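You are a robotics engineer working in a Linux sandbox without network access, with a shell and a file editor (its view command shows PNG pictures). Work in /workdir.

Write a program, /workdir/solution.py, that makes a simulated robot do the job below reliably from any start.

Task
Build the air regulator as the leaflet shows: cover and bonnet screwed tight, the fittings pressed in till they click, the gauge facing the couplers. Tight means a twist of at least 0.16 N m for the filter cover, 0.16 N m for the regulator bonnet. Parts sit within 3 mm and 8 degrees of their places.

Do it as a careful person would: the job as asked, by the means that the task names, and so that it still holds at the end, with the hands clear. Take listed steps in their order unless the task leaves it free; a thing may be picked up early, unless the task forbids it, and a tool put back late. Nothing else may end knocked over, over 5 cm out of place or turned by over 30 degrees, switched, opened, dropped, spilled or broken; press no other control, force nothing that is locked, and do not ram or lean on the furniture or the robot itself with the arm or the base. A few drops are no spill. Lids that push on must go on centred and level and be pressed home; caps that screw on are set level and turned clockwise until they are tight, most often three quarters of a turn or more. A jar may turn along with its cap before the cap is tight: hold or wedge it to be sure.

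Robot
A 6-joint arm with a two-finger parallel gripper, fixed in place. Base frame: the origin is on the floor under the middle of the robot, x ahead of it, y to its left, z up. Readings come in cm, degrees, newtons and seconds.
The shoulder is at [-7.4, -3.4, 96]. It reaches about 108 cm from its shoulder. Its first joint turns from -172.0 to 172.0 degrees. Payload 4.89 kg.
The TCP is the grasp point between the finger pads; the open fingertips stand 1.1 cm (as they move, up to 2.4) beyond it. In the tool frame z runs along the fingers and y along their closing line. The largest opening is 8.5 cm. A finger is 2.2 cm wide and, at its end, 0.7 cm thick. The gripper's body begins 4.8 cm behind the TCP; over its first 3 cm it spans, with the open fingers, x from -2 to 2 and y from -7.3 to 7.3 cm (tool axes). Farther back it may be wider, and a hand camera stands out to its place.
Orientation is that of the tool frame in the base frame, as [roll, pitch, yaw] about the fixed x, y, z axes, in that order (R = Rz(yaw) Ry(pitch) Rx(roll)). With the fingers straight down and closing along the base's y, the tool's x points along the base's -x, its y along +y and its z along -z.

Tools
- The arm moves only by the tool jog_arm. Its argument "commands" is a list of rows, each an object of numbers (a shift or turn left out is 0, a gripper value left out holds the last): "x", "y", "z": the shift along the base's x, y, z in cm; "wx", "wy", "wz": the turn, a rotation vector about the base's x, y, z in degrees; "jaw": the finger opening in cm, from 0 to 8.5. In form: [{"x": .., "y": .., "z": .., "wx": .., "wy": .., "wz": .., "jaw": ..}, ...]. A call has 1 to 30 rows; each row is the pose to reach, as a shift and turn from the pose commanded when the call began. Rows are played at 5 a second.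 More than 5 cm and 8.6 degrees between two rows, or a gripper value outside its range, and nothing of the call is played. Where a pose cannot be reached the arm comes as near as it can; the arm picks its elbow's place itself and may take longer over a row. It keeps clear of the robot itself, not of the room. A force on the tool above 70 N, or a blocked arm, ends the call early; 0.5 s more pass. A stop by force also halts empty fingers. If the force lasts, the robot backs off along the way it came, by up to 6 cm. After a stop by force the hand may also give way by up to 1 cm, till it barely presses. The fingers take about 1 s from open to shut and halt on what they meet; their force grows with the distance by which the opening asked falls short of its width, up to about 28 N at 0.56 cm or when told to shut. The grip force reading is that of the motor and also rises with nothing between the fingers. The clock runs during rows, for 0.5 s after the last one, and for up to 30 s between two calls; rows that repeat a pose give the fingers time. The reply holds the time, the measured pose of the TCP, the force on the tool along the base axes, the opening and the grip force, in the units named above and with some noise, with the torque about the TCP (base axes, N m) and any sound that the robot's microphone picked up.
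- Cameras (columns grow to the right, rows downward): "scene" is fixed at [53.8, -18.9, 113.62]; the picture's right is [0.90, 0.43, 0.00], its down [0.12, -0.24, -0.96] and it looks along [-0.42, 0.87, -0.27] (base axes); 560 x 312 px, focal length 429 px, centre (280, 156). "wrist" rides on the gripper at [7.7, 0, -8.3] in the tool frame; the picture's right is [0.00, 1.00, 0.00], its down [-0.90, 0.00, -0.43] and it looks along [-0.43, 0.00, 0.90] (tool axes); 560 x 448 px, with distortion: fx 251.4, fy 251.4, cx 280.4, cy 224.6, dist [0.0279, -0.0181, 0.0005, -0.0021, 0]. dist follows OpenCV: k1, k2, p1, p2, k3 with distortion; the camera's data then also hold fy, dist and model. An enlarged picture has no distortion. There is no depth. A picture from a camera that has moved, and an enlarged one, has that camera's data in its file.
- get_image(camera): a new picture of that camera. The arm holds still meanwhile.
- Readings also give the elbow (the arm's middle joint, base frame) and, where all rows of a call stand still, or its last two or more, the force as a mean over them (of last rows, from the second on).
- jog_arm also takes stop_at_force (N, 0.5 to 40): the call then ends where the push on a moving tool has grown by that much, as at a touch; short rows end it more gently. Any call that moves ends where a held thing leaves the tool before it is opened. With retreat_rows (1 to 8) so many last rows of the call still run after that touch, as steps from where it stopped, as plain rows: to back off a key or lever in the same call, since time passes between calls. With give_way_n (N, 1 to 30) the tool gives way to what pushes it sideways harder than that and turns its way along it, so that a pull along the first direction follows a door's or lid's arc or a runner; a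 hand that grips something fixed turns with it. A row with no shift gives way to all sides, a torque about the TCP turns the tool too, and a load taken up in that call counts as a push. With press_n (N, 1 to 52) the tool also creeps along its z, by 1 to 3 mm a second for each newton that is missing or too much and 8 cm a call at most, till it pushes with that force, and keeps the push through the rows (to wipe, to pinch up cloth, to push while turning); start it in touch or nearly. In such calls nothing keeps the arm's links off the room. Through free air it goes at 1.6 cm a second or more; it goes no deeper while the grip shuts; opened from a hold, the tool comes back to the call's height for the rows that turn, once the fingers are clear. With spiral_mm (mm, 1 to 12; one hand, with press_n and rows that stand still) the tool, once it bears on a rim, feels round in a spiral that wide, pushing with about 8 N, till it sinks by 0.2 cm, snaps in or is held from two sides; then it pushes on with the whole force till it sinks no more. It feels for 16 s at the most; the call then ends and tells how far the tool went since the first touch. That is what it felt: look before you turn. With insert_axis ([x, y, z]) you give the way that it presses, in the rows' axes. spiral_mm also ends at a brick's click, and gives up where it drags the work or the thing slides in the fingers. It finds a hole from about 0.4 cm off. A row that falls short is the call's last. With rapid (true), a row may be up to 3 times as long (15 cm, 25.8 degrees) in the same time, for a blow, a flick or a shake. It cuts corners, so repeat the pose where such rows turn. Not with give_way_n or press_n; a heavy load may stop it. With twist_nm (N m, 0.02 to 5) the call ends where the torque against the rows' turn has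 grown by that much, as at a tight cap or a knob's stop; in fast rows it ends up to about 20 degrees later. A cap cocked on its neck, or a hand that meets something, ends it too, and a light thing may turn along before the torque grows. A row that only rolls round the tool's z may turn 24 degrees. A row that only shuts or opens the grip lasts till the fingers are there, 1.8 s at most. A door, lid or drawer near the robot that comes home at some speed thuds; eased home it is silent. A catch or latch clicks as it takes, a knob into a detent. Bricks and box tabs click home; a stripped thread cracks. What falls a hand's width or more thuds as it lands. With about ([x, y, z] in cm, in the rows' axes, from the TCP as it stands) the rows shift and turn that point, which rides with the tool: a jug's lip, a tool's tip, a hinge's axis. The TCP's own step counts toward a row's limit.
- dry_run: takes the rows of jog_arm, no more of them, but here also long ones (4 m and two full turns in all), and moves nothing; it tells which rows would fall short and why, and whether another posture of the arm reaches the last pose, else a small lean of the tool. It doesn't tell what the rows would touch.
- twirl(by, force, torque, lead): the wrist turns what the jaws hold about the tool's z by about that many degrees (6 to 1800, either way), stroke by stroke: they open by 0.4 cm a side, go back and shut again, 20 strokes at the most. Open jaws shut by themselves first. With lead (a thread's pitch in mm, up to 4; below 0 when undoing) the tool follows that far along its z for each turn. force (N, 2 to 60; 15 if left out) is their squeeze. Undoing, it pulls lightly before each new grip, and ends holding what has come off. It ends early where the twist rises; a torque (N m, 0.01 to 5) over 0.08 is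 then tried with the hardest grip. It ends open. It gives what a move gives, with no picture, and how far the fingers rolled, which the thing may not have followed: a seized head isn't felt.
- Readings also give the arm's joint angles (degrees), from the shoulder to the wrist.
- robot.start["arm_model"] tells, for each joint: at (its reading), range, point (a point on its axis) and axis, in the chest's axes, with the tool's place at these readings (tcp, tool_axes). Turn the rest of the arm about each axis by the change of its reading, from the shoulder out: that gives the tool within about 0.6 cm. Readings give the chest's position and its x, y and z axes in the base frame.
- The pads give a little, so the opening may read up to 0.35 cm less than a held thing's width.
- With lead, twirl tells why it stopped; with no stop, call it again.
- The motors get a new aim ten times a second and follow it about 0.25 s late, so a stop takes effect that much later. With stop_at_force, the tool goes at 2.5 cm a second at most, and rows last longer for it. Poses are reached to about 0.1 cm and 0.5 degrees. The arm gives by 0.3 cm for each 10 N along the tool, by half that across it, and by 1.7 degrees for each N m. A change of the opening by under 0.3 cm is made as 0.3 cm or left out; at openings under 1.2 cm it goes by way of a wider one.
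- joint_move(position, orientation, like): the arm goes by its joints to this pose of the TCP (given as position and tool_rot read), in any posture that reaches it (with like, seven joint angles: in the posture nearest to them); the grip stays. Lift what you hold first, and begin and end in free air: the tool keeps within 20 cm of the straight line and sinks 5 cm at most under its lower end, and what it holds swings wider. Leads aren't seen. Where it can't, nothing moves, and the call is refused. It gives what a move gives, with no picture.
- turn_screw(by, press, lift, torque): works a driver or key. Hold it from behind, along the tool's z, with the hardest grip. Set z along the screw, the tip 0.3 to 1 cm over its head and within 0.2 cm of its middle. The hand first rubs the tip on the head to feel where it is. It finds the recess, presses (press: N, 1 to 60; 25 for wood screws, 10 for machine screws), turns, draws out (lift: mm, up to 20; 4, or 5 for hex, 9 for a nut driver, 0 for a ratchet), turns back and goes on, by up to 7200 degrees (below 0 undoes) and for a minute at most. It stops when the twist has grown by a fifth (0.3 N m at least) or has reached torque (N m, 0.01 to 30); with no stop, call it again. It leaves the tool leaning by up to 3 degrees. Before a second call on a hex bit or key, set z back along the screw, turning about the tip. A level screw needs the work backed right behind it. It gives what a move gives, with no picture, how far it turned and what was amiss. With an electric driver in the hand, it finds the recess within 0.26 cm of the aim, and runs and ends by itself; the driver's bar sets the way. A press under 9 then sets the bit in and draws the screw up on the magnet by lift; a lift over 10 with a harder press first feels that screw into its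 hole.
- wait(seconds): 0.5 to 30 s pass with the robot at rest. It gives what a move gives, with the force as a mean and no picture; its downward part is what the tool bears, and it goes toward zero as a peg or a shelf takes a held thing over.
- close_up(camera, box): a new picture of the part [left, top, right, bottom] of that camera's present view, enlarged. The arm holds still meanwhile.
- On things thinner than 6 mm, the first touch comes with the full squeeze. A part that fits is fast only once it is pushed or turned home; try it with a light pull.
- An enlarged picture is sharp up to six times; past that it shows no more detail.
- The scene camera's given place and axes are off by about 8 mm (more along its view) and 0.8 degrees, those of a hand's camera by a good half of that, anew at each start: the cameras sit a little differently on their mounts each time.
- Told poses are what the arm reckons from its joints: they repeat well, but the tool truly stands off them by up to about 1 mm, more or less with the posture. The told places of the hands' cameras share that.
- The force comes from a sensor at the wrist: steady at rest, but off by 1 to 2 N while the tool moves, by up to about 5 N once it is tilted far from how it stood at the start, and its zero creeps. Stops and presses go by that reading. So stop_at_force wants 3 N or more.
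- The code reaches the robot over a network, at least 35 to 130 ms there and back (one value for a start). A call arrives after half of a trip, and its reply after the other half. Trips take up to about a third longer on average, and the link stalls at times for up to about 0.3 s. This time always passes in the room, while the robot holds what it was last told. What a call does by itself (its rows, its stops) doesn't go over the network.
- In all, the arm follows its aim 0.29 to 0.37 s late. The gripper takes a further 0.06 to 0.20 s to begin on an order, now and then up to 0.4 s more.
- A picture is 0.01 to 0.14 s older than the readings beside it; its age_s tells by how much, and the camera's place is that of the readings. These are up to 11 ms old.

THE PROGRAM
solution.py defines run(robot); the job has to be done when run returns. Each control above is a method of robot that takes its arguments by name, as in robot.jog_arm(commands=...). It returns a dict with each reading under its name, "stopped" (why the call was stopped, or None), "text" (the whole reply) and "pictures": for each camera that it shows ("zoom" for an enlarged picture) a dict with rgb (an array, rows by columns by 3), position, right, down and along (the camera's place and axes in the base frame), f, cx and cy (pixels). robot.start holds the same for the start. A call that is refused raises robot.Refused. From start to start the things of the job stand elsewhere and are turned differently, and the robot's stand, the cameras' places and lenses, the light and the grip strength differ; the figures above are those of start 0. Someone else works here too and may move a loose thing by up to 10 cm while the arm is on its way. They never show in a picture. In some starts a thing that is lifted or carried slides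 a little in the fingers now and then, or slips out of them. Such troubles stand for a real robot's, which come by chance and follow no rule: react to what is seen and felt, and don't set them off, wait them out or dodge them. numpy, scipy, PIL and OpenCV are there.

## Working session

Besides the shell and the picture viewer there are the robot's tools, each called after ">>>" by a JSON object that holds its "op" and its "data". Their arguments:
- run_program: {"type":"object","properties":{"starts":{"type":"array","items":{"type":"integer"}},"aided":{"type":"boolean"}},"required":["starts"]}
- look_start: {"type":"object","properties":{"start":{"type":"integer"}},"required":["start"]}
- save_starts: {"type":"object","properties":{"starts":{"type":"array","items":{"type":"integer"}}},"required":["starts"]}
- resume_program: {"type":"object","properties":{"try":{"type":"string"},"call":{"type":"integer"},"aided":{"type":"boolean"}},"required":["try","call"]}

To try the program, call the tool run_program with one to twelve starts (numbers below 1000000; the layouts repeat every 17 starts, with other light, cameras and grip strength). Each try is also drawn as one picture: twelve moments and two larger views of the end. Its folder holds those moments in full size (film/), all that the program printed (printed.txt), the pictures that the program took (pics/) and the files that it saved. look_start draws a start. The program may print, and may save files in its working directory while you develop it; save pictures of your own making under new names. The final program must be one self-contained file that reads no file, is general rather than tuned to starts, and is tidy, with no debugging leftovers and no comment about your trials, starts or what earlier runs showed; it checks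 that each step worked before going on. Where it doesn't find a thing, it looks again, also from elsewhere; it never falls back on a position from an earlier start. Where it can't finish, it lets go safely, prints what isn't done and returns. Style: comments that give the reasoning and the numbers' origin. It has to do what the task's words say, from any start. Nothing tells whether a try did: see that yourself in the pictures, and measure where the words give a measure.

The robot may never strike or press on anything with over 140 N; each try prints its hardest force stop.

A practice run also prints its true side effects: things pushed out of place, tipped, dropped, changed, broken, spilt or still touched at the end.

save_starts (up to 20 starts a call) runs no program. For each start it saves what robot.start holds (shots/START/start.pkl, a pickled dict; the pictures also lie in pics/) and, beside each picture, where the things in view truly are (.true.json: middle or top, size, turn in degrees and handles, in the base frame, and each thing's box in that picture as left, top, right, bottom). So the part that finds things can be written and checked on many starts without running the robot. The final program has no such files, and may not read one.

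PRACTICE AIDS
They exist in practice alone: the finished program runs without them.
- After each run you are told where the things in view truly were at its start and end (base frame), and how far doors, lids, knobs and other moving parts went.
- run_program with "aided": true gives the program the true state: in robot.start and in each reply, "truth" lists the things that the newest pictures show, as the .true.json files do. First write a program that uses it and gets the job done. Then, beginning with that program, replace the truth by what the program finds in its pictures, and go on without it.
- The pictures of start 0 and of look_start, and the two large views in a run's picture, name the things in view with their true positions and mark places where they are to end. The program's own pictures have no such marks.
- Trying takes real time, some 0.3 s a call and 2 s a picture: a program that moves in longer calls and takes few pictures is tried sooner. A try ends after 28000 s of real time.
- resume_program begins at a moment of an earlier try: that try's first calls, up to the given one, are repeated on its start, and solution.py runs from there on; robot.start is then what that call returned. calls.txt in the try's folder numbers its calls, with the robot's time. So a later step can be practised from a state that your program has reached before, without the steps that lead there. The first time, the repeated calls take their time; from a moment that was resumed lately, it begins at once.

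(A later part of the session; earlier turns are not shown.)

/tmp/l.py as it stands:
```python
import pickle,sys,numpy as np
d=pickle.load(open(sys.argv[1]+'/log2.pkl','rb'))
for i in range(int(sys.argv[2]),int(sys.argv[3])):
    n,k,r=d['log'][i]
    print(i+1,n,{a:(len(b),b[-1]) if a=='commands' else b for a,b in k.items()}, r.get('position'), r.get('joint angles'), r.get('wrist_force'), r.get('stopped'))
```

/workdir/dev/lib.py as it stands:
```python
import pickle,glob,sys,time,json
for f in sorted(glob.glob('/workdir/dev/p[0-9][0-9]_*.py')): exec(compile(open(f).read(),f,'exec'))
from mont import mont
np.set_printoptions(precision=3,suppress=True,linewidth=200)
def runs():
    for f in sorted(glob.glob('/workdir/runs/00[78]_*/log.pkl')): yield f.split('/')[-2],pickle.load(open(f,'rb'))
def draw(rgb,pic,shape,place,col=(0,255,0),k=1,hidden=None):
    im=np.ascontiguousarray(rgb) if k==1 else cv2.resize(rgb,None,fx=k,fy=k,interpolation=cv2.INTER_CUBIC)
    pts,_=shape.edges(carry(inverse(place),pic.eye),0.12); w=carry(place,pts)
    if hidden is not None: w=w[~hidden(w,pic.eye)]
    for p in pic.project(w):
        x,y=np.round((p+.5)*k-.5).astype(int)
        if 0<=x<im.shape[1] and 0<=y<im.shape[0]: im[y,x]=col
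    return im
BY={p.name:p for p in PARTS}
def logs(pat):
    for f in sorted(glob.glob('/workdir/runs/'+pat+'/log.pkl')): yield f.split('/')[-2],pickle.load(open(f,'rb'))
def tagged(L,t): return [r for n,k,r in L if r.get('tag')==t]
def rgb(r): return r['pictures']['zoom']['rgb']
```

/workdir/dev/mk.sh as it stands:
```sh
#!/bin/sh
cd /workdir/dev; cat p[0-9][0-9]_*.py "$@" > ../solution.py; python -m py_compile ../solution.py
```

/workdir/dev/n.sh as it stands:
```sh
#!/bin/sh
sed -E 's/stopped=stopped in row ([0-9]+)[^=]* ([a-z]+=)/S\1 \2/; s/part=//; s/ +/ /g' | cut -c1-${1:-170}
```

```bash
cd /workdir/dev; sed -n 250,640p p70_job.py; cat x3.py x5.py
```

```text
        hand, place = self.hand, grasp.place
        hand.travel(shifted(grasp.tool, UP * max(3, hand.cruising(grasp.tool, outline(grasp.opening)))),
                    grasp.opening)
        # Someone may have moved it meanwhile; and from here the camera sees it best.
        picture = self.picture_of(part, place)
        found, _, quality = settle([picture], part, place, 0.4, self.hiders(part), self.scene.table)
        distance, angle = gap_between(found @ pose(part.middle), place @ pose(part.middle))
        note("hover", part=part.name, score=quality, distance=distance, angle=angle, place=found)
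        # In the hand's shadow colours tell little, so the outline decides.
        if quality < 0.4 or distance > 0.45 or angle > 7:
            hand.stops.append(grasp.tool)
            raise Trouble(f"the {part.name} is no longer where it was")
        tool = found @ inverse(grasp.grip)
        hand.go([shifted(tool, UP * (hand.aim - tool)[2, 3])])
        self.close_on(part, tool, grasp.width)
        del self.scene.places[part]
        hand.held, hand.width, self.taken_at = part, grasp.width, tool
        picture = self.picture_of(part, found)
        # The fingers have centred the part, but its height is still that of its rest.
        held = hand.tool @ grasp.grip
        held = shifted(held, UP * (carry(found, part.middle) - carry(held, part.middle))[2])
        hand.grip = inverse(hand.tool) @ held
        self.traced = trace(picture, part, held, self.hiders(part))

    def check_grip(self):
        """Measure how the part has slid between the pads, which keep it in the tool's x-z plane."""
        hand, part = self.hand, self.hand.held
        held, hidden = hand.tool @ hand.grip, self.hiders(part)
        picture = self.picture_of(part, held)
        x, y, z = hand.tool[:3, :3].T

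        def slides(shape, reach):
            # The gauge's round case can also roll between the pads.
            roll = swing(held[:3, 0], 20 * reach, held[:3, :3] @ (shape.middle - DIAL))
            return [slide(x, reach), slide(z, reach)] + [roll] * (part is GAUGE)

        quality = 0.0
        for reach in (0.4, 1.0) if self.traced else ():
            place, quality = fit([picture], self.traced, held, slides(self.traced, reach))
            # A swing hardly shows on a part that faces the camera, so it has to fit clearly better.
            swung, better = fit([picture], self.traced, held, slides(self.traced, reach) + [swing(y, 20 * reach)])
            if better > quality + 0.04:
                place, quality = swung, better
            if quality > 0.65:
                break
        note("grip", part=part.name, q=quality, n=self.traced and len(self.traced.points))
        if quality <= 0.65:
            starts = [turned(shifted(held, step * held[:3, 2]), y * angle, hand.tool[:3, 3] + z)
                      for step in (0, -0.8, 0.8) for angle in (0, -15, 15, -30, 30)]
            fits = [fit([picture], part, start, slides(part, 0.6) + [swing(y, 10)], hidden) for start in starts]
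            score, place = max(((rate([picture], part, *found, hidden, alone=False), found[0]) for found in fits),
                               key=lambda pair: pair[0])
            note("grip anew", score=score)
            if score < 0.55:
                raise Trouble(f"the {part.name} cannot be made out in the fingers")
            self.traced = trace(picture, part, place, hidden)
        note("slid", tip=(inverse(hand.tool) @ place - hand.grip)[:3, 3], angle=gap_between(place, held)[1])
        hand.grip = inverse(hand.tool) @ place

    def let_go(self):
        """Take the load off the held part, open the fingers and lift them over it."""
        hand, part = self.hand, self.hand.held
        if (hand.tool - hand.aim)[2, 3] > 0.1:
            hand.go([shifted(hand.aim, UP * (hand.tool - hand.aim)[2, 3])])
        self.scene.places[part], hand.held = hand.tool @ hand.grip, None
        hand.go([hand.aim] * 3, hand.width + LETTING_GO)
        top = carry(self.scene.places[part], part.points)[:, 2].max()
        lowest = carry(hand.aim, outline(hand.jaw)[:, :3])[:, 2].min()
        hand.go(line(hand.aim, shifted(hand.aim, UP * max(1, top - lowest + 1)), 1.0))

    def lay_down(self, tool):
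        """Lower the held part to the tool pose `tool`, or till it touches, and let it go."""
        hand = self.hand
        hand.travel(shifted(tool, UP * max(2, hand.cruising(tool, outline(hand.gap, hand.held, hand.grip)))))
        hand.go(line(hand.aim, shifted(tool, UP * 1.0), 0.5) + line(shifted(tool, UP * 1.0), tool, 0.15),
                stop_at_force=4)
        self.let_go()

    def recover(self):
        """After a trouble, let go of a fitted part, and leave a held one where it was taken, or
        failing that right below the hand."""
        hand = self.hand
        if hand.held is None and hand.gap > hand.jaw + 0.3:
            hand.go([hand.aim] * 3, hand.gap + LETTING_GO)
        try:
            if hand.held is not None:
                self.rise()
                self.lay_down(self.taken_at)
        except Trouble:
            if hand.held is not None:
                drop = carry(hand.tool @ hand.grip, hand.held.points)[:, 2].min() - self.scene.table
                hand.go(line(hand.aim, shifted(hand.aim, -UP * drop), 0.3), stop_at_force=4)
                self.let_go()

    # -- Setting in -----------------------------------------------------------

    def entry(self, part):
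        """The height at which a part's lower end can first meet something in its port."""
        tops = [other.seat + other.length for other in self.scene.fitted if other.port == part.port]
        return max(tops + [NECK_HEIGHT if part.port in NECKS else 0.0])

    def aim_at_port(self, planner):
        """Hold the part over its port, as the pictures from there show both. Returns its pose when set in."""
        hand, scene, part = self.hand, self.scene, self.hand.held
        looked = False
        for _ in range(4):
            planner.refresh()
            seat = planner.seat_for(hand.grip, hand.width, hand.aim)
            if seat is None:
                raise Trouble(f"there is no room to set the {part.name} in")
            over = shifted(seat, UP * (self.entry(part) + 2 - release_height(part))) @ inverse(hand.grip)
            hand.travel(shifted(over, UP * max(0, hand.cruising(over, outline(hand.gap, part, hand.grip)))))
            block, grip = scene.block, hand.grip
            picture = hand.shoot(around(scene.port(part.port)[:3, 3], 7))
            hiders = fingers(hand.tool, hand.gap) + solids_of(part, hand.tool @ grip)
            if not self.lookout.fit_block([picture], hiders) and not looked:
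                # The block has moved, or too little of it shows past the fingers.
                self.lookout.look_at_block()
                looked = True
                continue
            self.check_grip()
            seat = scene.block @ inverse(block) @ seat
            distance, angle = gap_between(over, shifted(seat, UP * (self.entry(part) + 2 - release_height(part)))
                                          @ inverse(hand.grip))
            if distance < 0.4 and angle < 3:
                return seat
        raise Trouble(f"the {part.name} does not stay still over its port")

    def set_in(self, planner):
        """Lower the held part into its port and let it go."""
        hand, part = self.hand, self.hand.held
        entry, release = self.entry(part), release_height(part)
        # A cap goes down till it rests on its thread.
        beyond = 0.2 if part.kind == "cap" else 0.0
        # The part's height is known to about 0.27 cm. A fitting is brought nearer than that,
        # since it springs back out if it is let go with its O-ring on the port's rim.
        slack = 0.12 if part.kind == "fitting" else 0.27

        def height():
            return self.scene.over_block(hand.tool @ hand.grip)

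        def caught(by):
            return release + by < height() < entry + 0.15

        for _ in range(2):
            goal = shifted(self.aim_at_port(planner), -UP * beyond) @ inverse(hand.grip)
            near = shifted(goal, UP * (entry + 0.4 - release + beyond))
            above = shifted(goal, UP * (hand.aim - goal)[2, 3])
            hand.go([above])
            hand.go(line(above, near, 0.5) + line(near, goal, 0.15), stop_at_force=4)
            note("lowered", part=part.name, stopped=hand.reply["stopped"], height=height(), force=hand.force)
            # A chamfer takes 7 N to draw the loose block into line, and an O-ring 9 N to enter.
            # The arm gives under that, so it is told to go the rest of the way once more.
            stopped = None
            for _ in range(3):
                if caught(slack) and not stopped:
                    stopped = hand.go(line(hand.aim, shifted(hand.aim, UP * (goal - hand.tool)[2, 3]), 0.1),
                                      stop_at_force=13)
                    note("firmer", stopped=stopped, height=height(), force=hand.force)
            if caught(0.27):
                hand.go([hand.aim] * 2, press_n=12, spiral_mm=4, insert_axis=[0, 0, -1])
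                hand.aim = hand.tool
                note("spiral", height=height(), force=hand.force, text=hand.reply["stopped"])
            if height() <= release + 0.27:
                return self.let_go()
            self.rise()
        raise Trouble(f"the {part.name} does not go into its port")

    def shove(self, part):
        """Move a part that the fingers cannot get round into the open, with their shut tips."""
        hand, place = self.hand, self.scene.places[part]
        tool, move = Planner(hand, part).shove(place)
        if tool is None:
            raise Trouble(f"the {part.name} cannot be taken where it lies")
        note("shove", move=move, tool=tool)
        hand.travel(shifted(tool, UP * max(2, hand.cruising(tool, outline(0.0)))), 0.0)
        touched = hand.go(line(hand.aim, tool, 0.2), stop_at_force=4)
        start = shifted(hand.aim, -UP * 0.2) if touched else tool  # the arm's give turns 0.2 cm into 5 N
        hand.go([start] * 2 + line(start, shifted(start, move), 0.25), stop_at_force=8 + 5 * bool(touched))
        note("shoved", force=hand.force, stopped=hand.reply["stopped"], tool=hand.tool)
        self.scene.places[part] = shifted(place, (hand.tool - tool)[:3, 3] * (1, 1, 0))
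        self.rise()

    def make_room(self, part):
        """Lay a neighbour aside that keeps the fingers from the part, or else shove the part."""
        scene = self.scene
        here = carry(scene.places[part], part.middle)
        near = [other for other in scene.places if other is not part and other not in scene.fitted
                and math.dist(here, carry(scene.places[other], other.middle)) < 7]
        for other in sorted(near, key=lambda other: math.dist(here, carry(scene.places[other], other.middle))):
            planner = Planner(self.hand, other)
            _, grasp, goal = planner.detour(planner.picks(scene.places[other]), away=here)
            if grasp is not None:
                self.take(other, grasp)
                return self.lay_down(goal @ inverse(grasp.grip))
        self.shove(part)

    def bring(self, part):
        """Find the part, lay it down anew where that is needed, and set it in."""
        scene = self.scene
        for relaid in range(4):
            self.lookout.find(part)
            if part in scene.fitted:
                return
            planner = Planner(self.hand, part)
            picks = planner.picks(scene.places[part])
            score, grasp = planner.direct(picks)
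            note("plan", part=part.name, picks=len(picks), score=score, lean=grasp and grasp.lean,
                 bite=grasp and grasp.bite, place=scene.places[part])
            if grasp is None or (score < Planner.GOOD and not relaid):
                better, first, goal = planner.detour(picks)
                note("detour", score=better, width=first and first.width, lean=first and first.lean)
                if better > score + 0.3:
                    self.take(part, first)
                    self.lay_down(goal @ inverse(first.grip))
                    continue
            if grasp is None:
                self.make_room(part)
                continue
            self.take(part, grasp)
            self.set_in(planner)
            return self.lookout.check(part)
        raise Trouble(f"the {part.name} does not come to lie well")

    # -- Making fast ----------------------------------------------------------

    def come_over(self, part, tools, gap, costs=0.0):
        """Go over the one of these plumb poses that leaves most room. Returns that pose."""
        hand, planner = self.hand, Planner(self.hand, part)
        q, _ = hand.kinematics.solve(np.concatenate([[hand.aim], tools]))
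        merits = merit(planner.room(tools, gap)) - 0.0007 * np.abs(q[1:] - q[0]).sum(1) - costs
        if merits.max() == -np.inf:
            raise Trouble(f"there is no room over the {part.name}")
        tool = tools[merits.argmax()]
        top = carry(self.scene.places[part], UP * part.length)[2]
        hand.travel(shifted(tool, UP * (top + 1.5 + fingertip(gap) - tool[2, 3])), gap)
        return tool

    def plumb(self, part, height, gap):
        """The tool straight over the part, with the fingertips at that height on it."""
        return self.scene.places[part] @ pose(UP * (height + fingertip(gap)), frame(-UP, (1, 0, 0)))

    def push(self, part, force):
        """Push straight down. Returns whether that force was reached."""
        hand = self.hand
        depth = self.above_seat(part) + hand.GIVE * force + 0.7
        return hand.go(line(hand.aim, shifted(hand.aim, -UP * depth), max(0.1, depth / 29)), stop_at_force=force)

    def press(self, part):
        """Press a fitting home with the shut fingertips."""
        hand = self.hand
        tool = self.come_over(part, spins(self.plumb(part, part.length + 0.3, 0), 15), 0.0)
        for force in (22, 32, 40):
            hand.go(line(hand.aim, tool, 0.5), stop_at_force=6)
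            felt = self.push(part, force)
            note("pushed", part=part.name, stopped=felt, heard=hand.reply.get("heard"), force=hand.force,
                 height=hand.tool[2, 3] - self.scene.block[2, 3])
            hand.go(line(hand.aim, shifted(tool, UP), 1.0))
            if self.has_clicked():
                self.scene.places[part] = shifted(self.scene.places[part], -UP * self.above_seat(part))
                return
        # A push fit takes 30 N at most: if it lies on its seat now, only the sound was missed.
        self.lookout.check(part)
        if not felt or self.above_seat(part) > 0.2:
            raise Trouble(f"the {part.name} did not click")
        print(f"The {part.name} is on its seat, but no click was heard.")

    def face_gauge(self):
        """Take the gauge by its flat faces, turn its dial to the front and press it home."""
        hand, scene, hold = self.hand, self.scene, GAUGE.holds[1]
        place = scene.places[GAUGE]
        tools = spins(self.plumb(GAUGE, 4.2, hold.width) @ pose(rotation=turn(UP * 90)), 180)
        ends = scene.port("gauge", scene.over_block(place)) @ inverse(place) @ tools
        (q, _), (q_end, _) = hand.kinematics.solve(tools), hand.kinematics.solve(ends)
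        costs = 0.005 * np.abs(q_end - q).sum(1) + np.where(hand.reaches(ends), 0, np.inf)
        tool = self.come_over(GAUGE, tools, hold.width + 1.6, costs)
        self.close_on(GAUGE, tool, hold.width)
        end = scene.port("gauge", scene.over_block(place)) @ inverse(place) @ tool
        hand.go(thinned(tool, hand.sweep(tool, end)) + [end], twist_nm=0.3)
        note("turned", stopped=hand.reply["stopped"], torque=hand.reply["wrist_torque"])
        scene.places[GAUGE] = hand.tool @ inverse(tool) @ place
        if not self.has_clicked() and self.dial_error() < 4:
            self.push(GAUGE, 22)
        hand.go([hand.aim] * 3, hold.width + 1.2)
        hand.go(line(hand.aim, shifted(hand.aim, UP * 4), 1.0))
        self.lookout.check(GAUGE)
        if self.dial_error() > 4:
            raise Trouble("the gauge does not face the couplers")

    def screw(self, part):
        """Screw a cap on from above till the wrist feels the twist."""
        hand, hold = self.hand, part.holds[0]
        planner = Planner(hand, part)
        # Between strokes the fingers open by up to 1 cm a side, and they go all the way round.
        for bite in (2.6, 2.2, 1.9, 1.6, 1.3):
            tools = spins(self.plumb(part, hold.line[-1, 2] - bite, hold.width), 15)
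            rooms = planner.room(pose(-UP * THREAD) @ tools, hold.width + 2)
            if rooms[rooms > -np.inf].min(initial=1) > LEAST_ROOM:
                break
        tool = self.come_over(part, tools, hold.width + 1.4)
        self.close_on(part, tool, hold.width)
        if part is self.cocked:
            # Turned back, it drops level onto its thread.
            hand.twirl(by=-720, force=20, lead=-self.PITCH)
            hand.go(line(hand.aim, shifted(hand.aim, UP * (tool - hand.aim)[2, 3]), 0.15), stop_at_force=4)
            self.rolled = 0.0
        for _ in range(4):
            tight = "torque asked" in hand.twirl(by=600, force=20, torque=self.TWIST, lead=self.PITCH)
            self.rolled += hand.reply.get("fingers rolled", 0.0)
            if tight:
                break
        hand.go(line(hand.aim, shifted(hand.aim, UP * 5), 1.0))
        self.lookout.check(part)
        # The thread has three turns. A cap that is tight within two, and still high, sits cocked.
        self.cocked = part if tight and self.rolled < 720 and self.above_seat(part) > 0.1 else None
        if not tight or self.cocked:
            raise Trouble(f"the {part.name} is not screwed home")

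    def has_clicked(self):
        return self.hand.clicks > self.clicks

    def above_seat(self, part):
        return self.scene.over_block(self.scene.places[part]) - part.seat

    def dial_error(self):
        return angle_between(self.scene.places[GAUGE][:3, 0], self.scene.port("gauge")[:3, 0])

    def is_placed(self, part):
        """Whether the newest look showed the part on its seat, and the dial within half of the task's
        8 degrees. Pictures tell a height to 0.3 cm; a part that has caught on something is 0.6 cm high or more."""
        return (part in self.scene.fitted and self.above_seat(part) < 0.45
                and (part is not GAUGE or self.dial_error() < 4))

    def install(self, part):
        scene = self.scene
        if part in scene.fitted:
            self.lookout.check(part)
        else:
            self.clicks, self.rolled = self.hand.clicks, 0.0
            self.bring(part)
        if part is GAUGE and not (self.has_clicked() and self.is_placed(part)):
            self.face_gauge()
        if part.kind == "cap":
            self.screw(part)
        elif part.kind == "fitting" and not (self.has_clicked() and self.is_placed(part)):
            self.press(part)
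        if not self.is_placed(part):
            if part.kind == "insert":
                scene.fitted.discard(part)  # it has to be taken and set in anew
            raise Trouble(f"the {part.name} is not down on its seat")
        scene.places[part] = shifted(scene.places[part], -UP * self.above_seat(part))


def persist(step, tries, recover=lambda: None):
    """Run a step till it goes through without trouble."""
    for left in reversed(range(tries)):
        try:
            return step()
        except Trouble as trouble:
            print("Trouble:", trouble)
            with contextlib.suppress(Trouble):
                recover()
            if not left:
                raise


def run(robot):
    hand = Hand(robot)
    lookout, undone = Lookout(hand), list(PARTS)
    try:
        persist(lookout.set_up, 3)
        persist(lookout.survey, 2)
        fitter = Fitter(hand, lookout)
        for _ in range(3):
            for part in list(undone):
                hand.stops.clear()
                persist(functools.partial(fitter.install, part), 10, fitter.recover)
                undone.remove(part)
                print("Fitted:", part.name)
            # The last look, from well above the block, also leaves the hand clear of it.
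            outer = [part for part in PARTS if part.kind != "insert"]
            with contextlib.suppress(Trouble):
                lookout.check(*outer)
            undone = [part for part in outer if not fitter.is_placed(part)]
            if not undone:
                break
    except Trouble as trouble:
        print("Stopped:", trouble)
    print("Not done: " + ", ".join(part.name for part in undone) if undone else "The regulator is built.")


import pickle, time, traceback
LOG=[]; SPY=[None]
def fmt(v):
    if isinstance(v,np.ndarray): return str(np.round(v,2).tolist()) if v.size<5 else '@%s z%s'%(np.round(v[:3,3],2).tolist(),np.round(v[:3,2],2).tolist())
    return '%.2f'%v if isinstance(v,(float,np.floating)) else str(v)[:70]
def note(what,**k):
    s=SPY[0]; tr=''
    if 'part' in k and what in('hover','measure','grip','perched') and k['part'] in s.T:
        t=s.T[k['part']]; tr=' TRUE %s yaw %s tilt %s'%(t['centre'],t['yaw'],t['tilt'])
        if 'place' in k: tr+=' err '+fmt(carry(k['place'],[p for p in PARTS if p.name==k['part']][0].middle)-t['centre'])
    s.f.write('%3d %5.0f %s %s%s\n'%(len(LOG),s.t,what,' '.join(a+'='+fmt(b) for a,b in k.items()),tr)); s.f.flush()
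class Spy:
    def __init__(s,r): s.r=r; s.start=r.start; s.Refused=r.Refused; s.T={}; s.t=0; s.f=open('notes.txt','w')
    def __getattr__(s,n):
        def f(**k):
            r=getattr(s.r,n)(**k); s.t=r.get('time',s.t)
            for t in r.get('truth') or []: s.T[t['name']]=t
            LOG.append((n,k,dict(r)))
            if r.get('heard'): note('HEARD',sound=r['heard'])
            return r
        return f
_run=run; _print=print
def print(*a):
    if a[0]!='Fitted:': _print(len(LOG),*a)
    note('** '+' '.join(map(str,a)))
_init=Hand.__init__; HANDS=[]
def _i(self,robot): _init(self,robot); HANDS.append(self)
Hand.__init__=_i
def run(robot):
    s=SPY[0]=Spy(robot); t0=time.process_time()
    try: _run(s)
    except Exception: _print(traceback.format_exc()[-900:])
    finally:
        _print('cpu %.0f calls %d'%(time.process_time()-t0,len(LOG)))
        h=HANDS[0]; pickle.dump(dict(log=LOG,start=robot.start,correction=h.correction,wood=h.wood,block=h.scene and h.scene.block),open('log2.pkl','wb'))

_set_in=Fitter.set_in; _aim=Fitter.aim_at_port; DONE=set(); RNG=[None]
def set_in(self,planner):
    hand=self.hand; part=hand.held
    if RNG[0] is None: RNG[0]=np.random.default_rng(int(abs(self.scene.block[0,3])*1000))
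    rng=RNG[0]
    if part not in DONE:
        DONE.add(part); u=rng.random()
        if u<0.45:
            _aim(self,planner); move=heading(rng.uniform(0,360))*rng.uniform(0,4)
            goal=shifted(hand.aim,move)
            if hand.room([goal],outline(hand.width+1.5,part,hand.grip),self.scene.solids(part))[0]>0.2: hand.go([goal]*2)
            hand.play([hand.aim]*3,hand.width+1.5); hand.held=None; hand.last_seen=carry(hand.tool@hand.grip,part.middle)
            raise Trouble('TEST drop of the '+part.name)
        if u<0.8:
            off=heading(rng.uniform(0,360))*rng.uniform(0.2,0.4); note('TEST offset',off=off)
            def aim(s,p):
                Fitter.aim_at_port=_aim; return shifted(_aim(s,p),off)
            Fitter.aim_at_port=aim
    return _set_in(self,planner)
Fitter.set_in=set_in
```

```bash
cd /workdir/dev; ./mk.sh x3.py
```

```text
(no output)
```

>>> {"op": "run_program", "data": {"starts": [55,51], "aided": true}}

```text
start 55: the program ran to its end; ended at 866 s after 372 calls; force stops 0; side effects: none; picture: runs/032_start55/film.png
truly, at the start (base frame, cm): filter element middle [13.2, 95.1, 76.0], turned 8.0 degrees; valve plunger middle [28.6, 43.6, 76.5], turned 22.0 degrees; coil spring middle [50.7, 37.0, 75.5], turned -111.0 degrees; hose nipple middle [22.8, 90.6, 74.9], turned 29.0 degrees; red coupler middle [35.4, 80.5, 75.1], turned -172.0 degrees; yellow coupler middle [18.5, 84.2, 75.1], turned -137.0 degrees; blue coupler middle [48.5, 63.0, 75.1], turned -72.0 degrees; safety valve middle [38.3, 69.9, 74.9], turned 128.0 degrees; pressure gauge middle [41.7, 28.4, 75.1], turned 171.0 degrees; filter cover middle [6.1, 68.5, 76.1], turned 141.0 degrees; regulator bonnet middle [25.5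, 34.7, 75.9], turned -50.0 degrees; wooden stand middle [43.5, 47.0, 75.1], turned -45.0 degrees; regulator block middle [29.0, 64.3, 75.9], turned -45.0 degrees
truly, at the end (base frame, cm): hose nipple middle [21.1, 68.3, 77.9], turned 154.0 degrees; red coupler middle [23.8, 65.3, 78.0], turned 151.0 degrees; yellow coupler middle [26.5, 62.2, 78.0], turned -157.0 degrees; blue coupler middle [29.3, 59.2, 78.0], turned -153.0 degrees; safety valve middle [32.1, 56.1, 78.3], turned -36.0 degrees; pressure gauge middle [35.2, 60.3, 78.9], turned -48.0 degrees; filter cover middle [25.9, 70.8, 79.5], turned 148.0 degrees; regulator bonnet middle [30.6, 65.5, 80.0], turned -93.0 degrees; regulator block middle [28.9, 64.3, 75.9], turned -48.0 degrees; wooden stand middle [43.5, 47.0, 75.1], turned -45.0 degrees; leaflet middle [50.0, 89.7, 87.3], turned -40.0 degrees; wooden stand middle [11.7, 78.8, 75.1], turned -45.0 degrees
372 The regulator is built.
cpu 79 calls 372

start 51: the program ran to its end; ended at 886 s after 407 calls; force stops 0; side effects: none; picture: runs/032_start51/film.png
truly, at the start (base frame, cm): filter element middle [35.2, 72.1, 76.0], turned 110.0 degrees; valve plunger middle [32.9, 65.3, 76.5], turned 16.0 degrees; coil spring middle [41.6, 71.1, 75.5], turned -76.0 degrees; hose nipple middle [9.4, 70.8, 74.9], turned -164.0 degrees; red coupler middle [13.7, 76.9, 75.1], turned 119.0 degrees; yellow coupler middle [-0.3, 71.5, 75.1], turned 148.0 degrees; blue coupler middle [5.5, 58.8, 75.1], turned 26.0 degrees; safety valve middle [26.1, 73.7, 74.9], turned -106.0 degrees; pressure gauge middle [21.1, 48.5, 75.1], turned -109.0 degrees; filter cover middle [22.7, 87.4, 76.1], turned 0.0 degrees; regulator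 bonnet middle [47.1, 54.2, 75.9], turned -6.0 degrees; regulator block middle [21.9, 64.3, 75.9], turned -45.0 degrees; wooden stand middle [36.4, 47.0, 75.1], turned -45.0 degrees
truly, at the end (base frame, cm): hose nipple middle [13.9, 68.0, 77.9], turned 180.0 degrees; red coupler middle [16.8, 65.1, 78.0], turned 176.0 degrees; yellow coupler middle [19.6, 62.1, 78.0], turned -149.0 degrees; blue coupler middle [22.5, 59.2, 78.0], turned -151.0 degrees; safety valve middle [25.4, 56.3, 78.3], turned -66.0 degrees; pressure gauge middle [28.4, 60.7, 78.9], turned -46.0 degrees; filter cover middle [18.6, 70.6, 79.5], turned -6.0 degrees; regulator bonnet middle [23.5, 65.6, 80.0], turned -11.0 degrees; regulator block middle [21.9, 64.3, 75.9], turned -45.0 degrees; wooden stand middle [36.4, 47.0, 75.1], turned -45.0 degrees; leaflet middle [40.7, 91.4, 87.3], turned -45.0 degrees; wooden stand middle [4.6, 78.8, 75.1], turned -45.0 degrees
62 Trouble: there is no room to set the filter cover in
189 Trouble: the fingers missed the pressure gauge
407 The regulator is built.
cpu 86 calls 407
```

```bash
cd /workdir/dev; ./n.sh 200 < ../runs/032_start51/notes.txt | sed -n 1,75p; grep -h hover ../runs/032_start55/notes.txt | cut -c1-100
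```

```text
 30 53 plan filter element picks=1538 score=3.37 lean=0 bite=2.28 place=@[35.21, 72.1, 73.96] z[0.0, 0.0, 1.0]
 32 62 hover filter element score=0.76 distance=0.04 angle=0.00 place=@[35.25, 72.12, 73.96] z[0.0, 0.0, 1.0] TRUE [35.2, 72.1, 76.0] yaw 110.0 tilt 0 err [0.05, 0.02, -0.04]
 35 68 closed gap=2.40 width=2.40 force=[0.0, -0.2, 0.8]
 38 71 block q=0.65 found=True shift=[0.01, -0.01, 0.0] turn=0.10
 39 71 grip filter element q=0.87 n=113 TRUE [18.5, 70.6, 82.9] yaw 121.0 tilt 0
 39 71 slid tip=[-0.02, 0.0, 0.04] angle=0.00
 41 75 lowered filter element S14 height=0.76 force=[0.4, -0.2, 0.0]
 42 77 firmer stopped= height=0.20 force=[0.2, 0.8, -0.2]
 48 84 block q=0.61 found=True shift=[-0.02, 0.0, 0.0] turn=0.20
 48 84 measure filter element q=0.62 score=0.74 off=[0.04, 0.04, 0.17] tilt=3.22 yaw=-19.80 TRUE [18.6, 70.6, 78.8] yaw 121.0 tilt 0
 48 84 ** Fitted: filter element 
 52 90 plan filter cover picks=448 score=2.97 lean=-10 bite=2.16 place=@[20.07, 87.37, 76.06] z[1.0, 0.01, 0.0]
 54 95 hover filter cover score=0.70 distance=0.08 angle=0.44 place=@[19.99, 87.43, 76.06] z[1.0, 0.01, 0.0] TRUE [22.7, 87.4, 76.1] yaw 0.0 tilt 90 err [-0.06, 0.04, -0.04]
 57 101 closed gap=4.16 width=4.20 force=[-0.7, 0.4, 2.3]
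 61 110 block q=0.61 found=True shift=[-0.16, -0.12, 0.0] turn=1.58
 62 110 grip filter cover q=0.83 n=200 TRUE [18.5, 70.6, 85.5] yaw -4.0 tilt 4
 62 110 slid tip=[-0.02, -0.0, -0.07] angle=3.89
 62 110 ** Trouble: there is no room to set the filter cover in 
 72 133 plan filter cover picks=443 score=2.97 lean=-10 bite=2.16 place=@[19.53, 87.52, 76.06] z[1.0, 0.02, 0.0]
 74 140 hover filter cover score=0.70 distance=0.06 angle=0.56 place=@[19.47, 87.56, 76.06] z[1.0, 0.01, 0.0] TRUE [22.2, 87.5, 76.1] yaw 90.0 tilt 90 err [-0.08, 0.09, -0.04]
 77 145 closed gap=4.16 width=4.20 force=[0.0, 0.7, 2.2]
 81 154 block q=0.52 found=True shift=[-0.06, -0.01, 0.0] turn=0.43
 82 154 grip filter cover q=0.88 n=187 TRUE [19.2, 70.5, 85.4] yaw -8.0 tilt 1
 82 154 slid tip=[-0.18, 0.0, -0.53] angle=0.63
 84 155 block q=0.67 found=True shift=[0.05, 0.01, 0.0] turn=0.32
 85 155 grip filter cover q=0.87 n=187 TRUE [18.5, 70.6, 85.6] yaw -8.0 tilt 0
 85 155 slid tip=[0.0, 0.0, -0.0] angle=0.00
 88 164 lowered filter cover S2 height=0.42 force=[-4.5, -2.4, 12.0]
 94 175 block q=0.64 found=True shift=[0.14, 0.14, 0.0] turn=1.59
 94 175 measure filter cover q=0.57 score=0.74 off=[-0.04, -0.1, 0.29] tilt=1.44 yaw=-50.09 TRUE [18.6, 70.7, 79.9] yaw -8.0 tilt 0
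 97 182 closed gap=4.20 width=4.20 force=[2.5, 1.6, 0.6]
 98 224 twirl rolled=600.00 stopped=None force=[-0.1, 0.4, 0.0] gap=6.16
 99 264 twirl rolled=426.00 stopped=the twist at the wrist rose to the torque asked for force=[0.2, 0.1, -0.2] gap=6.16
104 272 block q=0.63 found=True shift=[-0.06, -0.04, 0.0] turn=0.33
104 272 measure filter cover q=0.54 score=0.71 off=[-0.03, -0.06, -0.14] tilt=1.22 yaw=-50.10 TRUE [18.6, 70.7, 79.5] yaw -6.0 tilt 0
104 272 ** Fitted: filter cover 
108 276 plan valve plunger picks=1291 score=3.05 lean=0 bite=1.55 place=@[32.94, 65.33, 73.96] z[0.0, 0.0, 1.0]
110 282 hover valve plunger score=0.68 distance=0.05 angle=0.00 place=@[32.99, 65.32, 73.96] z[0.0, 0.0, 1.0] TRUE [32.9, 65.3, 76.5] yaw 16.0 tilt 0 err [0.09, 0.02, -0.04]
113 288 closed gap=1.20 width=1.20 force=[-0.2, 0.5, 0.3]
116 290 block q=0.76 found=True shift=[0.05, 0.02, 0.0] turn=0.06
117 290 grip valve plunger q=0.93 n=120 TRUE [23.4, 65.7, 83.3] yaw 21.0 tilt 0
117 290 slid tip=[0.0, -0.0, 0.01] angle=0.00
119 297 lowered valve plunger stopped=None height=-1.34 force=[-0.5, 1.0, -0.1]
125 305 block q=0.63 found=True shift=[-0.03, -0.03, 0.0] turn=0.06
125 305 measure valve plunger q=0.61 score=0.76 off=[-0.04, 0.0, -1.84] tilt=2.67 yaw=-40.17 TRUE [23.5, 65.7, 77.7] yaw 18.0 tilt 0
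125 305 ** Fitted: valve plunger 
129 309 plan coil spring picks=1033 score=3.39 lean=0 bite=2.76 place=@[41.62, 71.08, 73.96] z[0.0, 0.0, 1.0]
131 313 hover coil spring score=0.70 distance=0.08 angle=0.00 place=@[41.65, 71.15, 73.96] z[0.0, 0.0, 1.0] TRUE [41.6, 71.1, 75.5] yaw -76.0 tilt 0 err [0.05, 0.05, -0.04]
134 320 closed gap=1.92 width=2.00 force=[0.0, 0.3, 0.6]
137 322 block q=0.71 found=True shift=[0.02, 0.05, 0.0] turn=0.20
138 322 grip coil spring q=0.88 n=44 TRUE [23.5, 65.6, 83.7] yaw -62.0 tilt 1
138 322 slid tip=[-0.04, -0.01, 0.04] angle=0.00
140 328 lowered coil spring stopped=None height=1.32 force=[-0.2, 0.5, 0.3]
146 335 block q=0.60 found=True shift=[-0.04, -0.03, 0.0] turn=0.22
146 335 measure coil spring q=0.77 score=0.86 off=[0.07, 0.04, 1.45] tilt=3.05 yaw=30.33 TRUE [23.5, 65.7, 79.5] yaw -61.0 tilt 0
146 335 ** Fitted: coil spring 
150 340 plan regulator bonnet picks=789 score=3.14 lean=30 bite=2.26 place=@[43.91, 54.52, 75.86] z[1.0, -0.09, 0.0]
152 346 hover regulator bonnet score=0.68 distance=0.05 angle=0.03 place=@[43.95, 54.52, 75.86] z[1.0, -0.09, 0.0] TRUE [47.1, 54.2, 75.9] yaw -6.0 tilt 90 err [0.04, 0.02, -0.04]
155 352 closed gap=3.80 width=3.80 force=[-1.1, -0.6, 5.2]
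158 359 block q=0.73 found=True shift=[-0.04, 0.02, 0.0] turn=0.10
159 359 grip regulator bonnet q=0.84 n=235 TRUE [23.5, 65.7, 86.1] yaw -15.0 tilt 1
159 359 slid tip=[-0.01, 0.0, -0.01] angle=0.00
162 368 lowered regulator bonnet S3 height=0.56 force=[-3.3, -1.1, 9.0]
168 377 block q=0.69 found=True shift=[0.05, -0.05, 0.0] turn=0.02
168 377 measure regulator bonnet q=0.63 score=0.77 off=[-0.01, -0.01, 0.36] tilt=0.11 yaw=-59.67 TRUE [23.5, 65.6, 80.5] yaw -15.0 tilt 0
171 384 closed gap=3.80 width=3.80 force=[1.9, 1.1, 1.4]
172 427 twirl rolled=600.00 stopped=None force=[-0.4, 0.4, 0.8] gap=5.68
173 468 twirl rolled=426.00 stopped=the twist at the wrist rose to the torque asked for force=[0.0, 1.1, 0.5] gap=5.68
178 476 block q=0.67 found=True shift=[-0.01, -0.0, 0.0] turn=0.01
178 476 measure regulator bonnet q=0.60 score=0.75 off=[-0.02, -0.01, -0.05] tilt=0.12 yaw=-59.67 TRUE [23.5, 65.6, 80.0] yaw -11.0 tilt 0
178 476 ** Fitted: regulator bonnet 
182 481 plan pressure gauge picks=499 score=3.00 lean=45 bite=1.94 place=@[24.33, 47.39, 75.06] z[-0.94, 0.33, 0.0]
184 487 hover pressure gauge score=0.74 distance=0.06 angle=0.15 place=@[24.32, 47.46, 75.06] z[-0.94, 0.33, 0.0] TRUE [21.1, 48.5, 75.1] yaw -109.0 tilt 90 err [-0.04, 0.09, -0.04]
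187 493 closed gap=3.24 width=4.20 force=[-1.0, 1.4, -1.9]
189 496 ** Trouble: the fingers missed the pressure gauge 
 32    56 hover part=filter element score=0.79 distance=0.05 angle=0.00 place=@[13.14, 95.26, 74.08]
 54    89 hover part=filter cover score=0.68 distance=0.04 angle=0.44 place=@[8.12, 66.92, 76.18] z[
 87   240 hover part=valve plunger score=0.74 distance=0.04 angle=0.00 place=@[28.57, 43.71, 74.08] 
109   272 hover part=coil spring score=0.76 distance=0.04 angle=0.00 place=@[50.71, 37.13, 74.08] z[
130   308 hover part=regulator bonnet score=0.66 distance=0.13 angle=0.06 place=@[23.43, 37.22, 75.9
162   447 hover part=pressure gauge score=0.76 distance=0.08 angle=0.37 place=@[41.14, 25.22, 75.18]
196   523 hover part=safety valve score=0.87 distance=0.05 angle=0.29 place=@[40.95, 71.11, 75.18] z
222   576 hover part=hose nipple score=0.82 distance=0.07 angle=0.16 place=@[20.49, 89.47, 75.03] z[
237   608 hover part=hose nipple score=0.64 distance=0.04 angle=0.25 place=@[39.59, 72.01, 75.01] z[
263   655 hover part=blue coupler score=0.81 distance=0.07 angle=0.17 place=@[49.29, 60.73, 75.18] z
291   712 hover part=yellow coupler score=0.85 distance=0.09 angle=0.31 place=@[16.44, 82.49, 75.18]
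306   743 hover part=yellow coupler score=0.85 distance=0.06 angle=0.16 place=@[41.62, 69.97, 75.18]
332   793 hover part=red coupler score=0.82 distance=0.09 angle=0.02 place=@[32.66, 80.22, 75.18] z[
347   826 hover part=red coupler score=0.79 distance=0.16 angle=0.25 place=@[39.7, 73.34, 75.18] z[0
```

```bash
cd /workdir/dev; ./n.sh 220 < ../runs/032_start51/notes.txt | sed -n 72,100p; cat e16.py; python /tmp/l.py ../runs/032_start51 182 192
```

```text
182 481 plan pressure gauge picks=499 score=3.00 lean=45 bite=1.94 place=@[24.33, 47.39, 75.06] z[-0.94, 0.33, 0.0]
184 487 hover pressure gauge score=0.74 distance=0.06 angle=0.15 place=@[24.32, 47.46, 75.06] z[-0.94, 0.33, 0.0] TRUE [21.1, 48.5, 75.1] yaw -109.0 tilt 90 err [-0.04, 0.09, -0.04]
187 493 closed gap=3.24 width=4.20 force=[-1.0, 1.4, -1.9]
189 496 ** Trouble: the fingers missed the pressure gauge 
197 508 plan pressure gauge picks=512 score=3.00 lean=45 bite=1.94 place=@[18.84, 44.16, 75.06] z[-0.93, 0.37, 0.0]
199 514 hover pressure gauge score=0.74 distance=0.04 angle=0.04 place=@[18.83, 44.2, 75.06] z[-0.93, 0.37, 0.0] TRUE [15.6, 45.4, 75.1] yaw -111.0 tilt 90 err [0.02, 0.06, -0.04]
202 520 closed gap=4.20 width=4.20 force=[-0.4, 1.6, -0.1]
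205 524 block q=0.66 found=True shift=[-0.03, 0.04, 0.0] turn=0.01
206 524 grip pressure gauge q=0.84 n=198 TRUE [28.4, 60.6, 84.3] yaw -156.0 tilt 1
206 524 slid tip=[-0.01, 0.05, 0.02] angle=0.60
208 529 lowered pressure gauge S14 height=-0.19 force=[-2.1, -0.4, 1.1]
209 531 firmer stopped= height=-0.87 force=[-2.0, -0.9, 3.0]
215 539 block q=0.73 found=True shift=[0.03, -0.05, 0.0] turn=0.02
215 539 measure pressure gauge q=0.52 score=0.70 off=[-0.05, 0.0, -1.5] tilt=1.06 yaw=-109.87 TRUE [28.4, 60.6, 79.0] yaw -156.0 tilt 0
218 546 closed gap=2.20 width=2.20 force=[-0.7, 0.9, 0.9]
219 551 turned stopped=None torque=[-0.24, -0.06, 0.01]
220 554 HEARD sound=snap
226 562 block q=0.67 found=True shift=[-0.01, 0.01, 0.0] turn=0.03
226 562 measure pressure gauge q=0.53 score=0.69 off=[-0.06, 0.0, -1.54] tilt=0.28 yaw=-0.34 TRUE [28.4, 60.6, 78.9] yaw -46.0 tilt 0
226 562 ** Fitted: pressure gauge 
230 567 plan safety valve picks=35 score=-inf lean=None bite=None place=@[26.97, 76.52, 75.06] z[-0.29, -0.95, -0.06]
230 567 detour score=2.78 width=1.60 lean=10
232 574 hover safety valve score=0.68 distance=0.07 angle=0.13 place=@[27.02, 76.57, 75.06] z[-0.29, -0.96, -0.06] TRUE [26.1, 73.7, 74.9] yaw -106.0 tilt 94 err [0.08, 0.09, -0.02]
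235 580 closed gap=1.60 width=1.60 force=[0.0, 1.0, 0.9]
245 595 plan safety valve picks=154 score=2.69 lean=-20 bite=1.85 place=@[44.89, 62.06, 75.06] z[-0.53, -0.85, -0.06]
247 598 hover safety valve score=0.79 distance=0.04 angle=0.05 place=@[44.91, 62.09, 75.06] z[-0.53, -0.85, -0.06] TRUE [43.3, 59.6, 74.9] yaw -38.0 tilt 94 err [0.09, 0.03, -0.02]
250 604 closed gap=1.56 width=1.60 force=[-1.0, 0.4, -1.2]
253 609 block q=0.71 found=True shift=[-0.36, -0.16, 0.0] turn=2.76
254 609 grip safety valve q=0.86 n=115 TRUE [25.4, 56.3, 83.8] yaw -68.0 tilt 1
from lib import *
d=pickle.load(open('/workdir/runs/%s/log2.pkl'%sys.argv[1],'rb'))
ims=[d['log'][int(i)-1][2]['pictures']['zoom']['rgb'] for i in sys.argv[2:]]
h=min(i.shape[0] for i in ims)
im=np.hstack([cv2.resize(i,(int(i.shape[1]*420/i.shape[0]),420)) for i in ims])
cv2.imwrite('/tmp/a.png',im[...,::-1])
183 jog_arm {'commands': (16, {'x': -14.1871, 'y': 1.7619, 'z': -10.2676, 'wx': -44.3012, 'wy': -22.6039, 'wz': 82.5978, 'jaw': 5.300000000000001})} [18.92, 49.25, 83.0] [79.3, 28.7, 0.0, 115.4, 135.8, 134.5, -77.9] [-1.4, 1.5, -1.9] None
184 close_up {'camera': 'wrist', 'box': [200, 216, 363, 347]} None None None None
185 jog_arm {'commands': (1, {'x': 0.1074, 'y': -0.0483, 'z': 0.0, 'wx': -0.1892, 'wy': 0.2585, 'wz': 0.131})} [19.07, 49.18, 83.02] [79.1, 28.6, 0.0, 115.2, 135.1, 134.3, -78.3] [-0.9, 1.5, -3.0] None
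186 jog_arm {'commands': (13, {'x': 0.0, 'y': 0.0, 'z': -6.4758, 'wx': 0.0, 'wy': 0.0, 'wz': 0.0}), 'stop_at_force': 6} [19.11, 49.18, 76.61] [79.0, 36.8, 0.0, 115.8, 143.9, 134.3, -78.3] [-0.5, 1.6, -1.0] None
187 jog_arm {'commands': (3, {'x': 0.0, 'y': 0.0, 'z': 0.0, 'wx': 0.0, 'wy': 0.0, 'wz': 0.0, 'jaw': 3.2})} [19.09, 49.19, 76.51] [78.9, 36.8, 0.0, 116.1, 144.8, 134.1, -78.5] [-1.0, 1.4, -1.9] None
188 jog_arm {'commands': (2, {'x': 0.0, 'y': 0.0, 'z': 0.0, 'wx': 0.0, 'wy': 0.0, 'wz': 0.0, 'jaw': 4.9})} [19.1, 49.19, 76.51] [78.9, 36.8, 0.0, 116.1, 144.8, 134.1, -78.5] [-1.0, 1.0, -1.7] None
189 jog_arm {'commands': (5, {'x': 0.0, 'y': 0.0, 'z': 6.525, 'wx': 0.0, 'wy': 0.0, 'wz': 0.0})} [19.09, 49.18, 83.02] [79.0, 28.5, 0.0, 115.5, 135.9, 134.1, -78.5] [-1.3, 1.5, -2.7] None
190 jog_arm {'commands': (16, {'x': 2.81, 'y': 1.656, 'z': 10.266, 'wx': 44.2183, 'wy': 22.3213, 'wz': -83.1277, 'jaw': 8.5})} [21.88, 50.79, 93.33] [57.9, 10.7, 0.0, 110.4, 121.1, 89.8, -14.7] [-0.1, 0.2, -0.5] None
191 close_up {'camera': 'wrist', 'box': [201, 82, 370, 218]} None None None None
192 jog_arm {'commands': (6, {'x': 11.4551, 'y': -3.5747, 'z': -0.0434, 'wx': 0.0, 'wy': 0.0, 'wz': 0.0})} [33.36, 47.25, 93.25] [45.6, 12.5, 0.0, 108.2, 120.7, 89.8, -27.1] [-0.7, 0.2, 0.6] None
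```

```bash
cd /workdir/dev; ./mk.sh x3.py x5.py
```

```text
(no output)
```

>>> {"op": "run_program", "data": {"starts": [55,50,53,57], "aided": true}}

```text
start 55: the program ran to its end; ended at 1048 s after 474 calls; force stops 0; side effects: none; picture: runs/033_start55/film.png
truly, at the start (base frame, cm): filter element middle [13.2, 95.1, 76.0], turned 8.0 degrees; valve plunger middle [28.6, 43.6, 76.5], turned 22.0 degrees; coil spring middle [50.7, 37.0, 75.5], turned -111.0 degrees; hose nipple middle [22.8, 90.6, 74.9], turned 29.0 degrees; red coupler middle [35.4, 80.5, 75.1], turned -172.0 degrees; yellow coupler middle [18.5, 84.2, 75.1], turned -137.0 degrees; blue coupler middle [48.5, 63.0, 75.1], turned -72.0 degrees; safety valve middle [38.3, 69.9, 74.9], turned 128.0 degrees; pressure gauge middle [41.7, 28.4, 75.1], turned 171.0 degrees; filter cover middle [6.1, 68.5, 76.1], turned 141.0 degrees; regulator bonnet middle [25.5, 34.7, 75.9], turned -50.0 degrees; wooden stand middle [43.5, 47.0, 75.1], turned -45.0 degrees; regulator block middle [29.0, 64.3, 75.9], turned -45.0 degrees
truly, at the end (base frame, cm): hose nipple middle [21.0, 68.1, 77.9], turned 140.0 degrees; red coupler middle [23.9, 65.2, 78.0], turned 154.0 degrees; yellow coupler middle [26.7, 62.2, 78.0], turned -176.0 degrees; blue coupler middle [29.5, 59.2, 78.0], turned -174.0 degrees; safety valve middle [32.4, 56.3, 78.3], turned -110.0 degrees; pressure gauge middle [35.4, 60.6, 78.9], turned -46.0 degrees; filter cover middle [25.7, 70.7, 79.5], turned 38.0 degrees; regulator bonnet middle [30.6, 65.7, 80.0], turned -91.0 degrees; regulator block middle [28.9, 64.3, 75.9], turned -46.0 degrees; wooden stand middle [43.5, 47.0, 75.1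], turned -45.0 degrees; leaflet middle [50.0, 89.7, 87.3], turned -40.0 degrees; wooden stand middle [11.6, 78.8, 75.1], turned -45.0 degrees
41 Trouble: TEST drop of the filter element
87 Trouble: TEST drop of the filter cover
163 Trouble: TEST drop of the coil spring
285 Trouble: the safety valve slipped out of the fingers
474 The regulator is built.
cpu 117 calls 474

start 50: the program ran to its end; ended at 909 s after 394 calls; force stops 0; side effects: none; picture: runs/033_start50/film.png
truly, at the start (base frame, cm): filter element middle [45.7, 69.0, 76.0], turned 144.0 degrees; valve plunger middle [20.1, 50.4, 76.5], turned 146.0 degrees; coil spring middle [32.1, 75.1, 75.5], turned -93.0 degrees; hose nipple middle [17.3, 96.7, 74.9], turned -91.0 degrees; red coupler middle [7.2, 71.7, 75.1], turned 17.0 degrees; yellow coupler middle [27.7, 83.7, 75.1], turned -17.0 degrees; blue coupler middle [61.9, 60.7, 75.1], turned -57.0 degrees; safety valve middle [45.2, 58.3, 74.9], turned 167.0 degrees; pressure gauge middle [47.4, 36.3, 75.1], turned -39.0 degrees; filter cover middle [16.8, 61.4, 76.1], turned -74.0 degrees; regulator bonnet middle [51.9, 63.3, 75.9], turned -127.0 degrees; wooden stand middle [40.0, 50.6, 75.1], turned -45.0 degrees; cylinder liner middle [72.1, 26.2, 76.5], turned -45.0 degrees
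truly, at the end (base frame, cm): hose nipple middle [17.6, 71.9, 77.9], turned -118.0 degrees; red coupler middle [20.3, 68.9, 78.0], turned -163.0 degrees; yellow coupler middle [23.1, 65.9, 78.0], turned -146.0 degrees; blue coupler middle [25.9, 62.9, 78.0], turned -138.0 degrees; safety valve middle [28.6, 59.9, 78.3], turned -48.0 degrees; pressure gauge middle [31.8, 64.1, 78.9], turned -47.0 degrees; filter cover middle [22.3, 74.4, 79.5], turned -149.0 degrees; regulator bonnet middle [27.1, 69.3, 80.0], turned -9.0 degrees; regulator block middle [25.4, 68.0, 75.9], turned -47.0 degrees; wooden stand middle [40.0, 50.6, 75.1], turned -45.0 degrees; leaflet middle [49.4, 92.1, 87.3], turned -43.0 degrees; wooden stand middle [8.1, 82.4, 75.1], turned -45.0 degrees
147 Trouble: TEST drop of the regulator bonnet
261 Trouble: TEST drop of the hose nipple
276 Trouble: the hose nipple slipped out of the fingers
394 The regulator is built.
cpu 79 calls 394

start 53: the program ran to its end; ended at 953 s after 428 calls; force stops 0; side effects: none; picture: runs/033_start53/film.png
truly, at the start (base frame, cm): filter element middle [64.9, 12.1, 76.0], turned -52.0 degrees; valve plunger middle [63.1, -14.3, 76.5], turned -80.0 degrees; coil spring middle [62.5, -5.3, 75.5], turned -115.0 degrees; hose nipple middle [71.9, 9.9, 74.9], turned 118.0 degrees; red coupler middle [55.2, 47.7, 75.1], turned -72.0 degrees; yellow coupler middle [42.2, 21.5, 75.1], turned 73.0 degrees; blue coupler middle [70.2, -0.5, 75.1], turned 86.0 degrees; safety valve middle [46.9, -1.8, 74.9], turned 44.0 degrees; pressure gauge middle [54.8, -27.3, 75.1], turned -88.0 degrees; filter cover middle [34.4, 32.2, 76.1], turned 146.0 degrees; regulator bonnet middle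 [72.3, -28.7, 75.9], turned -157.0 degrees; regulator block middle [56.0, 10.0, 75.9], turned -90.0 degrees; wooden stand middle [54.0, 32.5, 75.1], turned -90.0 degrees; wooden stand middle [54.0, -12.5, 75.1], turned -90.0 degrees; leaflet middle [88.6, -1.5, 87.3], turned -92.0 degrees
truly, at the end (base frame, cm): hose nipple middle [52.8, 18.2, 77.9], turned 70.0 degrees; red coupler middle [52.8, 14.1, 78.0], turned 131.0 degrees; yellow coupler middle [52.7, 10.0, 78.0], turned 141.0 degrees; blue coupler middle [52.7, 5.9, 78.0], turned 134.0 degrees; safety valve middle [52.7, 1.8, 78.3], turned -105.0 degrees; pressure gauge middle [57.9, 2.8, 78.9], turned -91.0 degrees; filter cover middle [58.0, 16.8, 79.5], turned -105.0 degrees; regulator bonnet middle [57.9, 9.8, 80.0], turned -153.0 degrees; wooden stand middle [54.0, -12.5, 75.1], turned -90.0 degrees; regulator block middle [55.8, 10.0, 75.9], turned -91.0 degrees; leaflet middle [88.6, -1.5, 87.3], turned -92.0 degrees; wooden stand middle [54.0, 32.5, 75.1], turned -90.0 degrees
210 Trouble: TEST drop of the safety valve
262 Trouble: TEST drop of the hose nipple
428 The regulator is built.
cpu 114 calls 428

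start 57: the program ran to its end; ended at 1145 s after 523 calls; force stops 0; side effects: none; picture: runs/033_start57/film.png
truly, at the start (base frame, cm): filter element middle [35.5, 72.8, 76.0], turned -152.0 degrees; valve plunger middle [25.6, 54.9, 76.5], turned -56.0 degrees; coil spring middle [39.3, 67.6, 75.5], turned 95.0 degrees; hose nipple middle [24.3, 78.9, 74.9], turned 15.0 degrees; red coupler middle [26.3, 62.5, 75.1], turned -45.0 degrees; yellow coupler middle [13.3, 54.0, 75.1], turned 73.0 degrees; blue coupler middle [66.8, 46.6, 75.1], turned 106.0 degrees; safety valve middle [58.3, 53.8, 74.9], turned 139.0 degrees; pressure gauge middle [66.2, 27.3, 75.1], turned 144.0 degrees; filter cover middle [20.4, 48.9, 76.1], turned -49.0 degrees; regulator bonnet middle [49.4, 25.7, 75.9], turned 80.0 degrees; wooden stand middle [54.1, 36.4, 75.1], turned -45.0 degrees; regulator block middle [39.6, 53.7, 75.9], turned -45.0 degrees
truly, at the end (base frame, cm): hose nipple middle [31.2, 57.4, 77.9], turned 112.0 degrees; red coupler middle [33.9, 54.3, 78.0], turned 101.0 degrees; yellow coupler middle [36.5, 51.1, 78.0], turned -146.0 degrees; blue coupler middle [39.2, 48.0, 78.0], turned -163.0 degrees; safety valve middle [41.8, 44.9, 78.3], turned 45.0 degrees; pressure gauge middle [45.1, 49.0, 78.9], turned -50.0 degrees; filter cover middle [36.1, 59.7, 79.5], turned -26.0 degrees; regulator bonnet middle [40.6, 54.3, 80.0], turned -51.0 degrees; wooden stand middle [54.1, 36.4, 75.1], turned -45.0 degrees; regulator block middle [38.9, 53.1, 75.9], turned -50.0 degrees; leaflet middle [64.5, 76.6, 87.3], turned -43.0 degrees; wooden stand middle [21.3, 70.8, 75.1], turned -50.0 degrees
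62 Trouble: TEST drop of the filter cover
95 Trouble: the filter cover does not go into its port
240 Trouble: TEST drop of the pressure gauge
311 Trouble: TEST drop of the safety valve
418 Trouble: TEST drop of the yellow coupler
482 Trouble: TEST drop of the red coupler
523 The regulator is built.
cpu 153 calls 523
```

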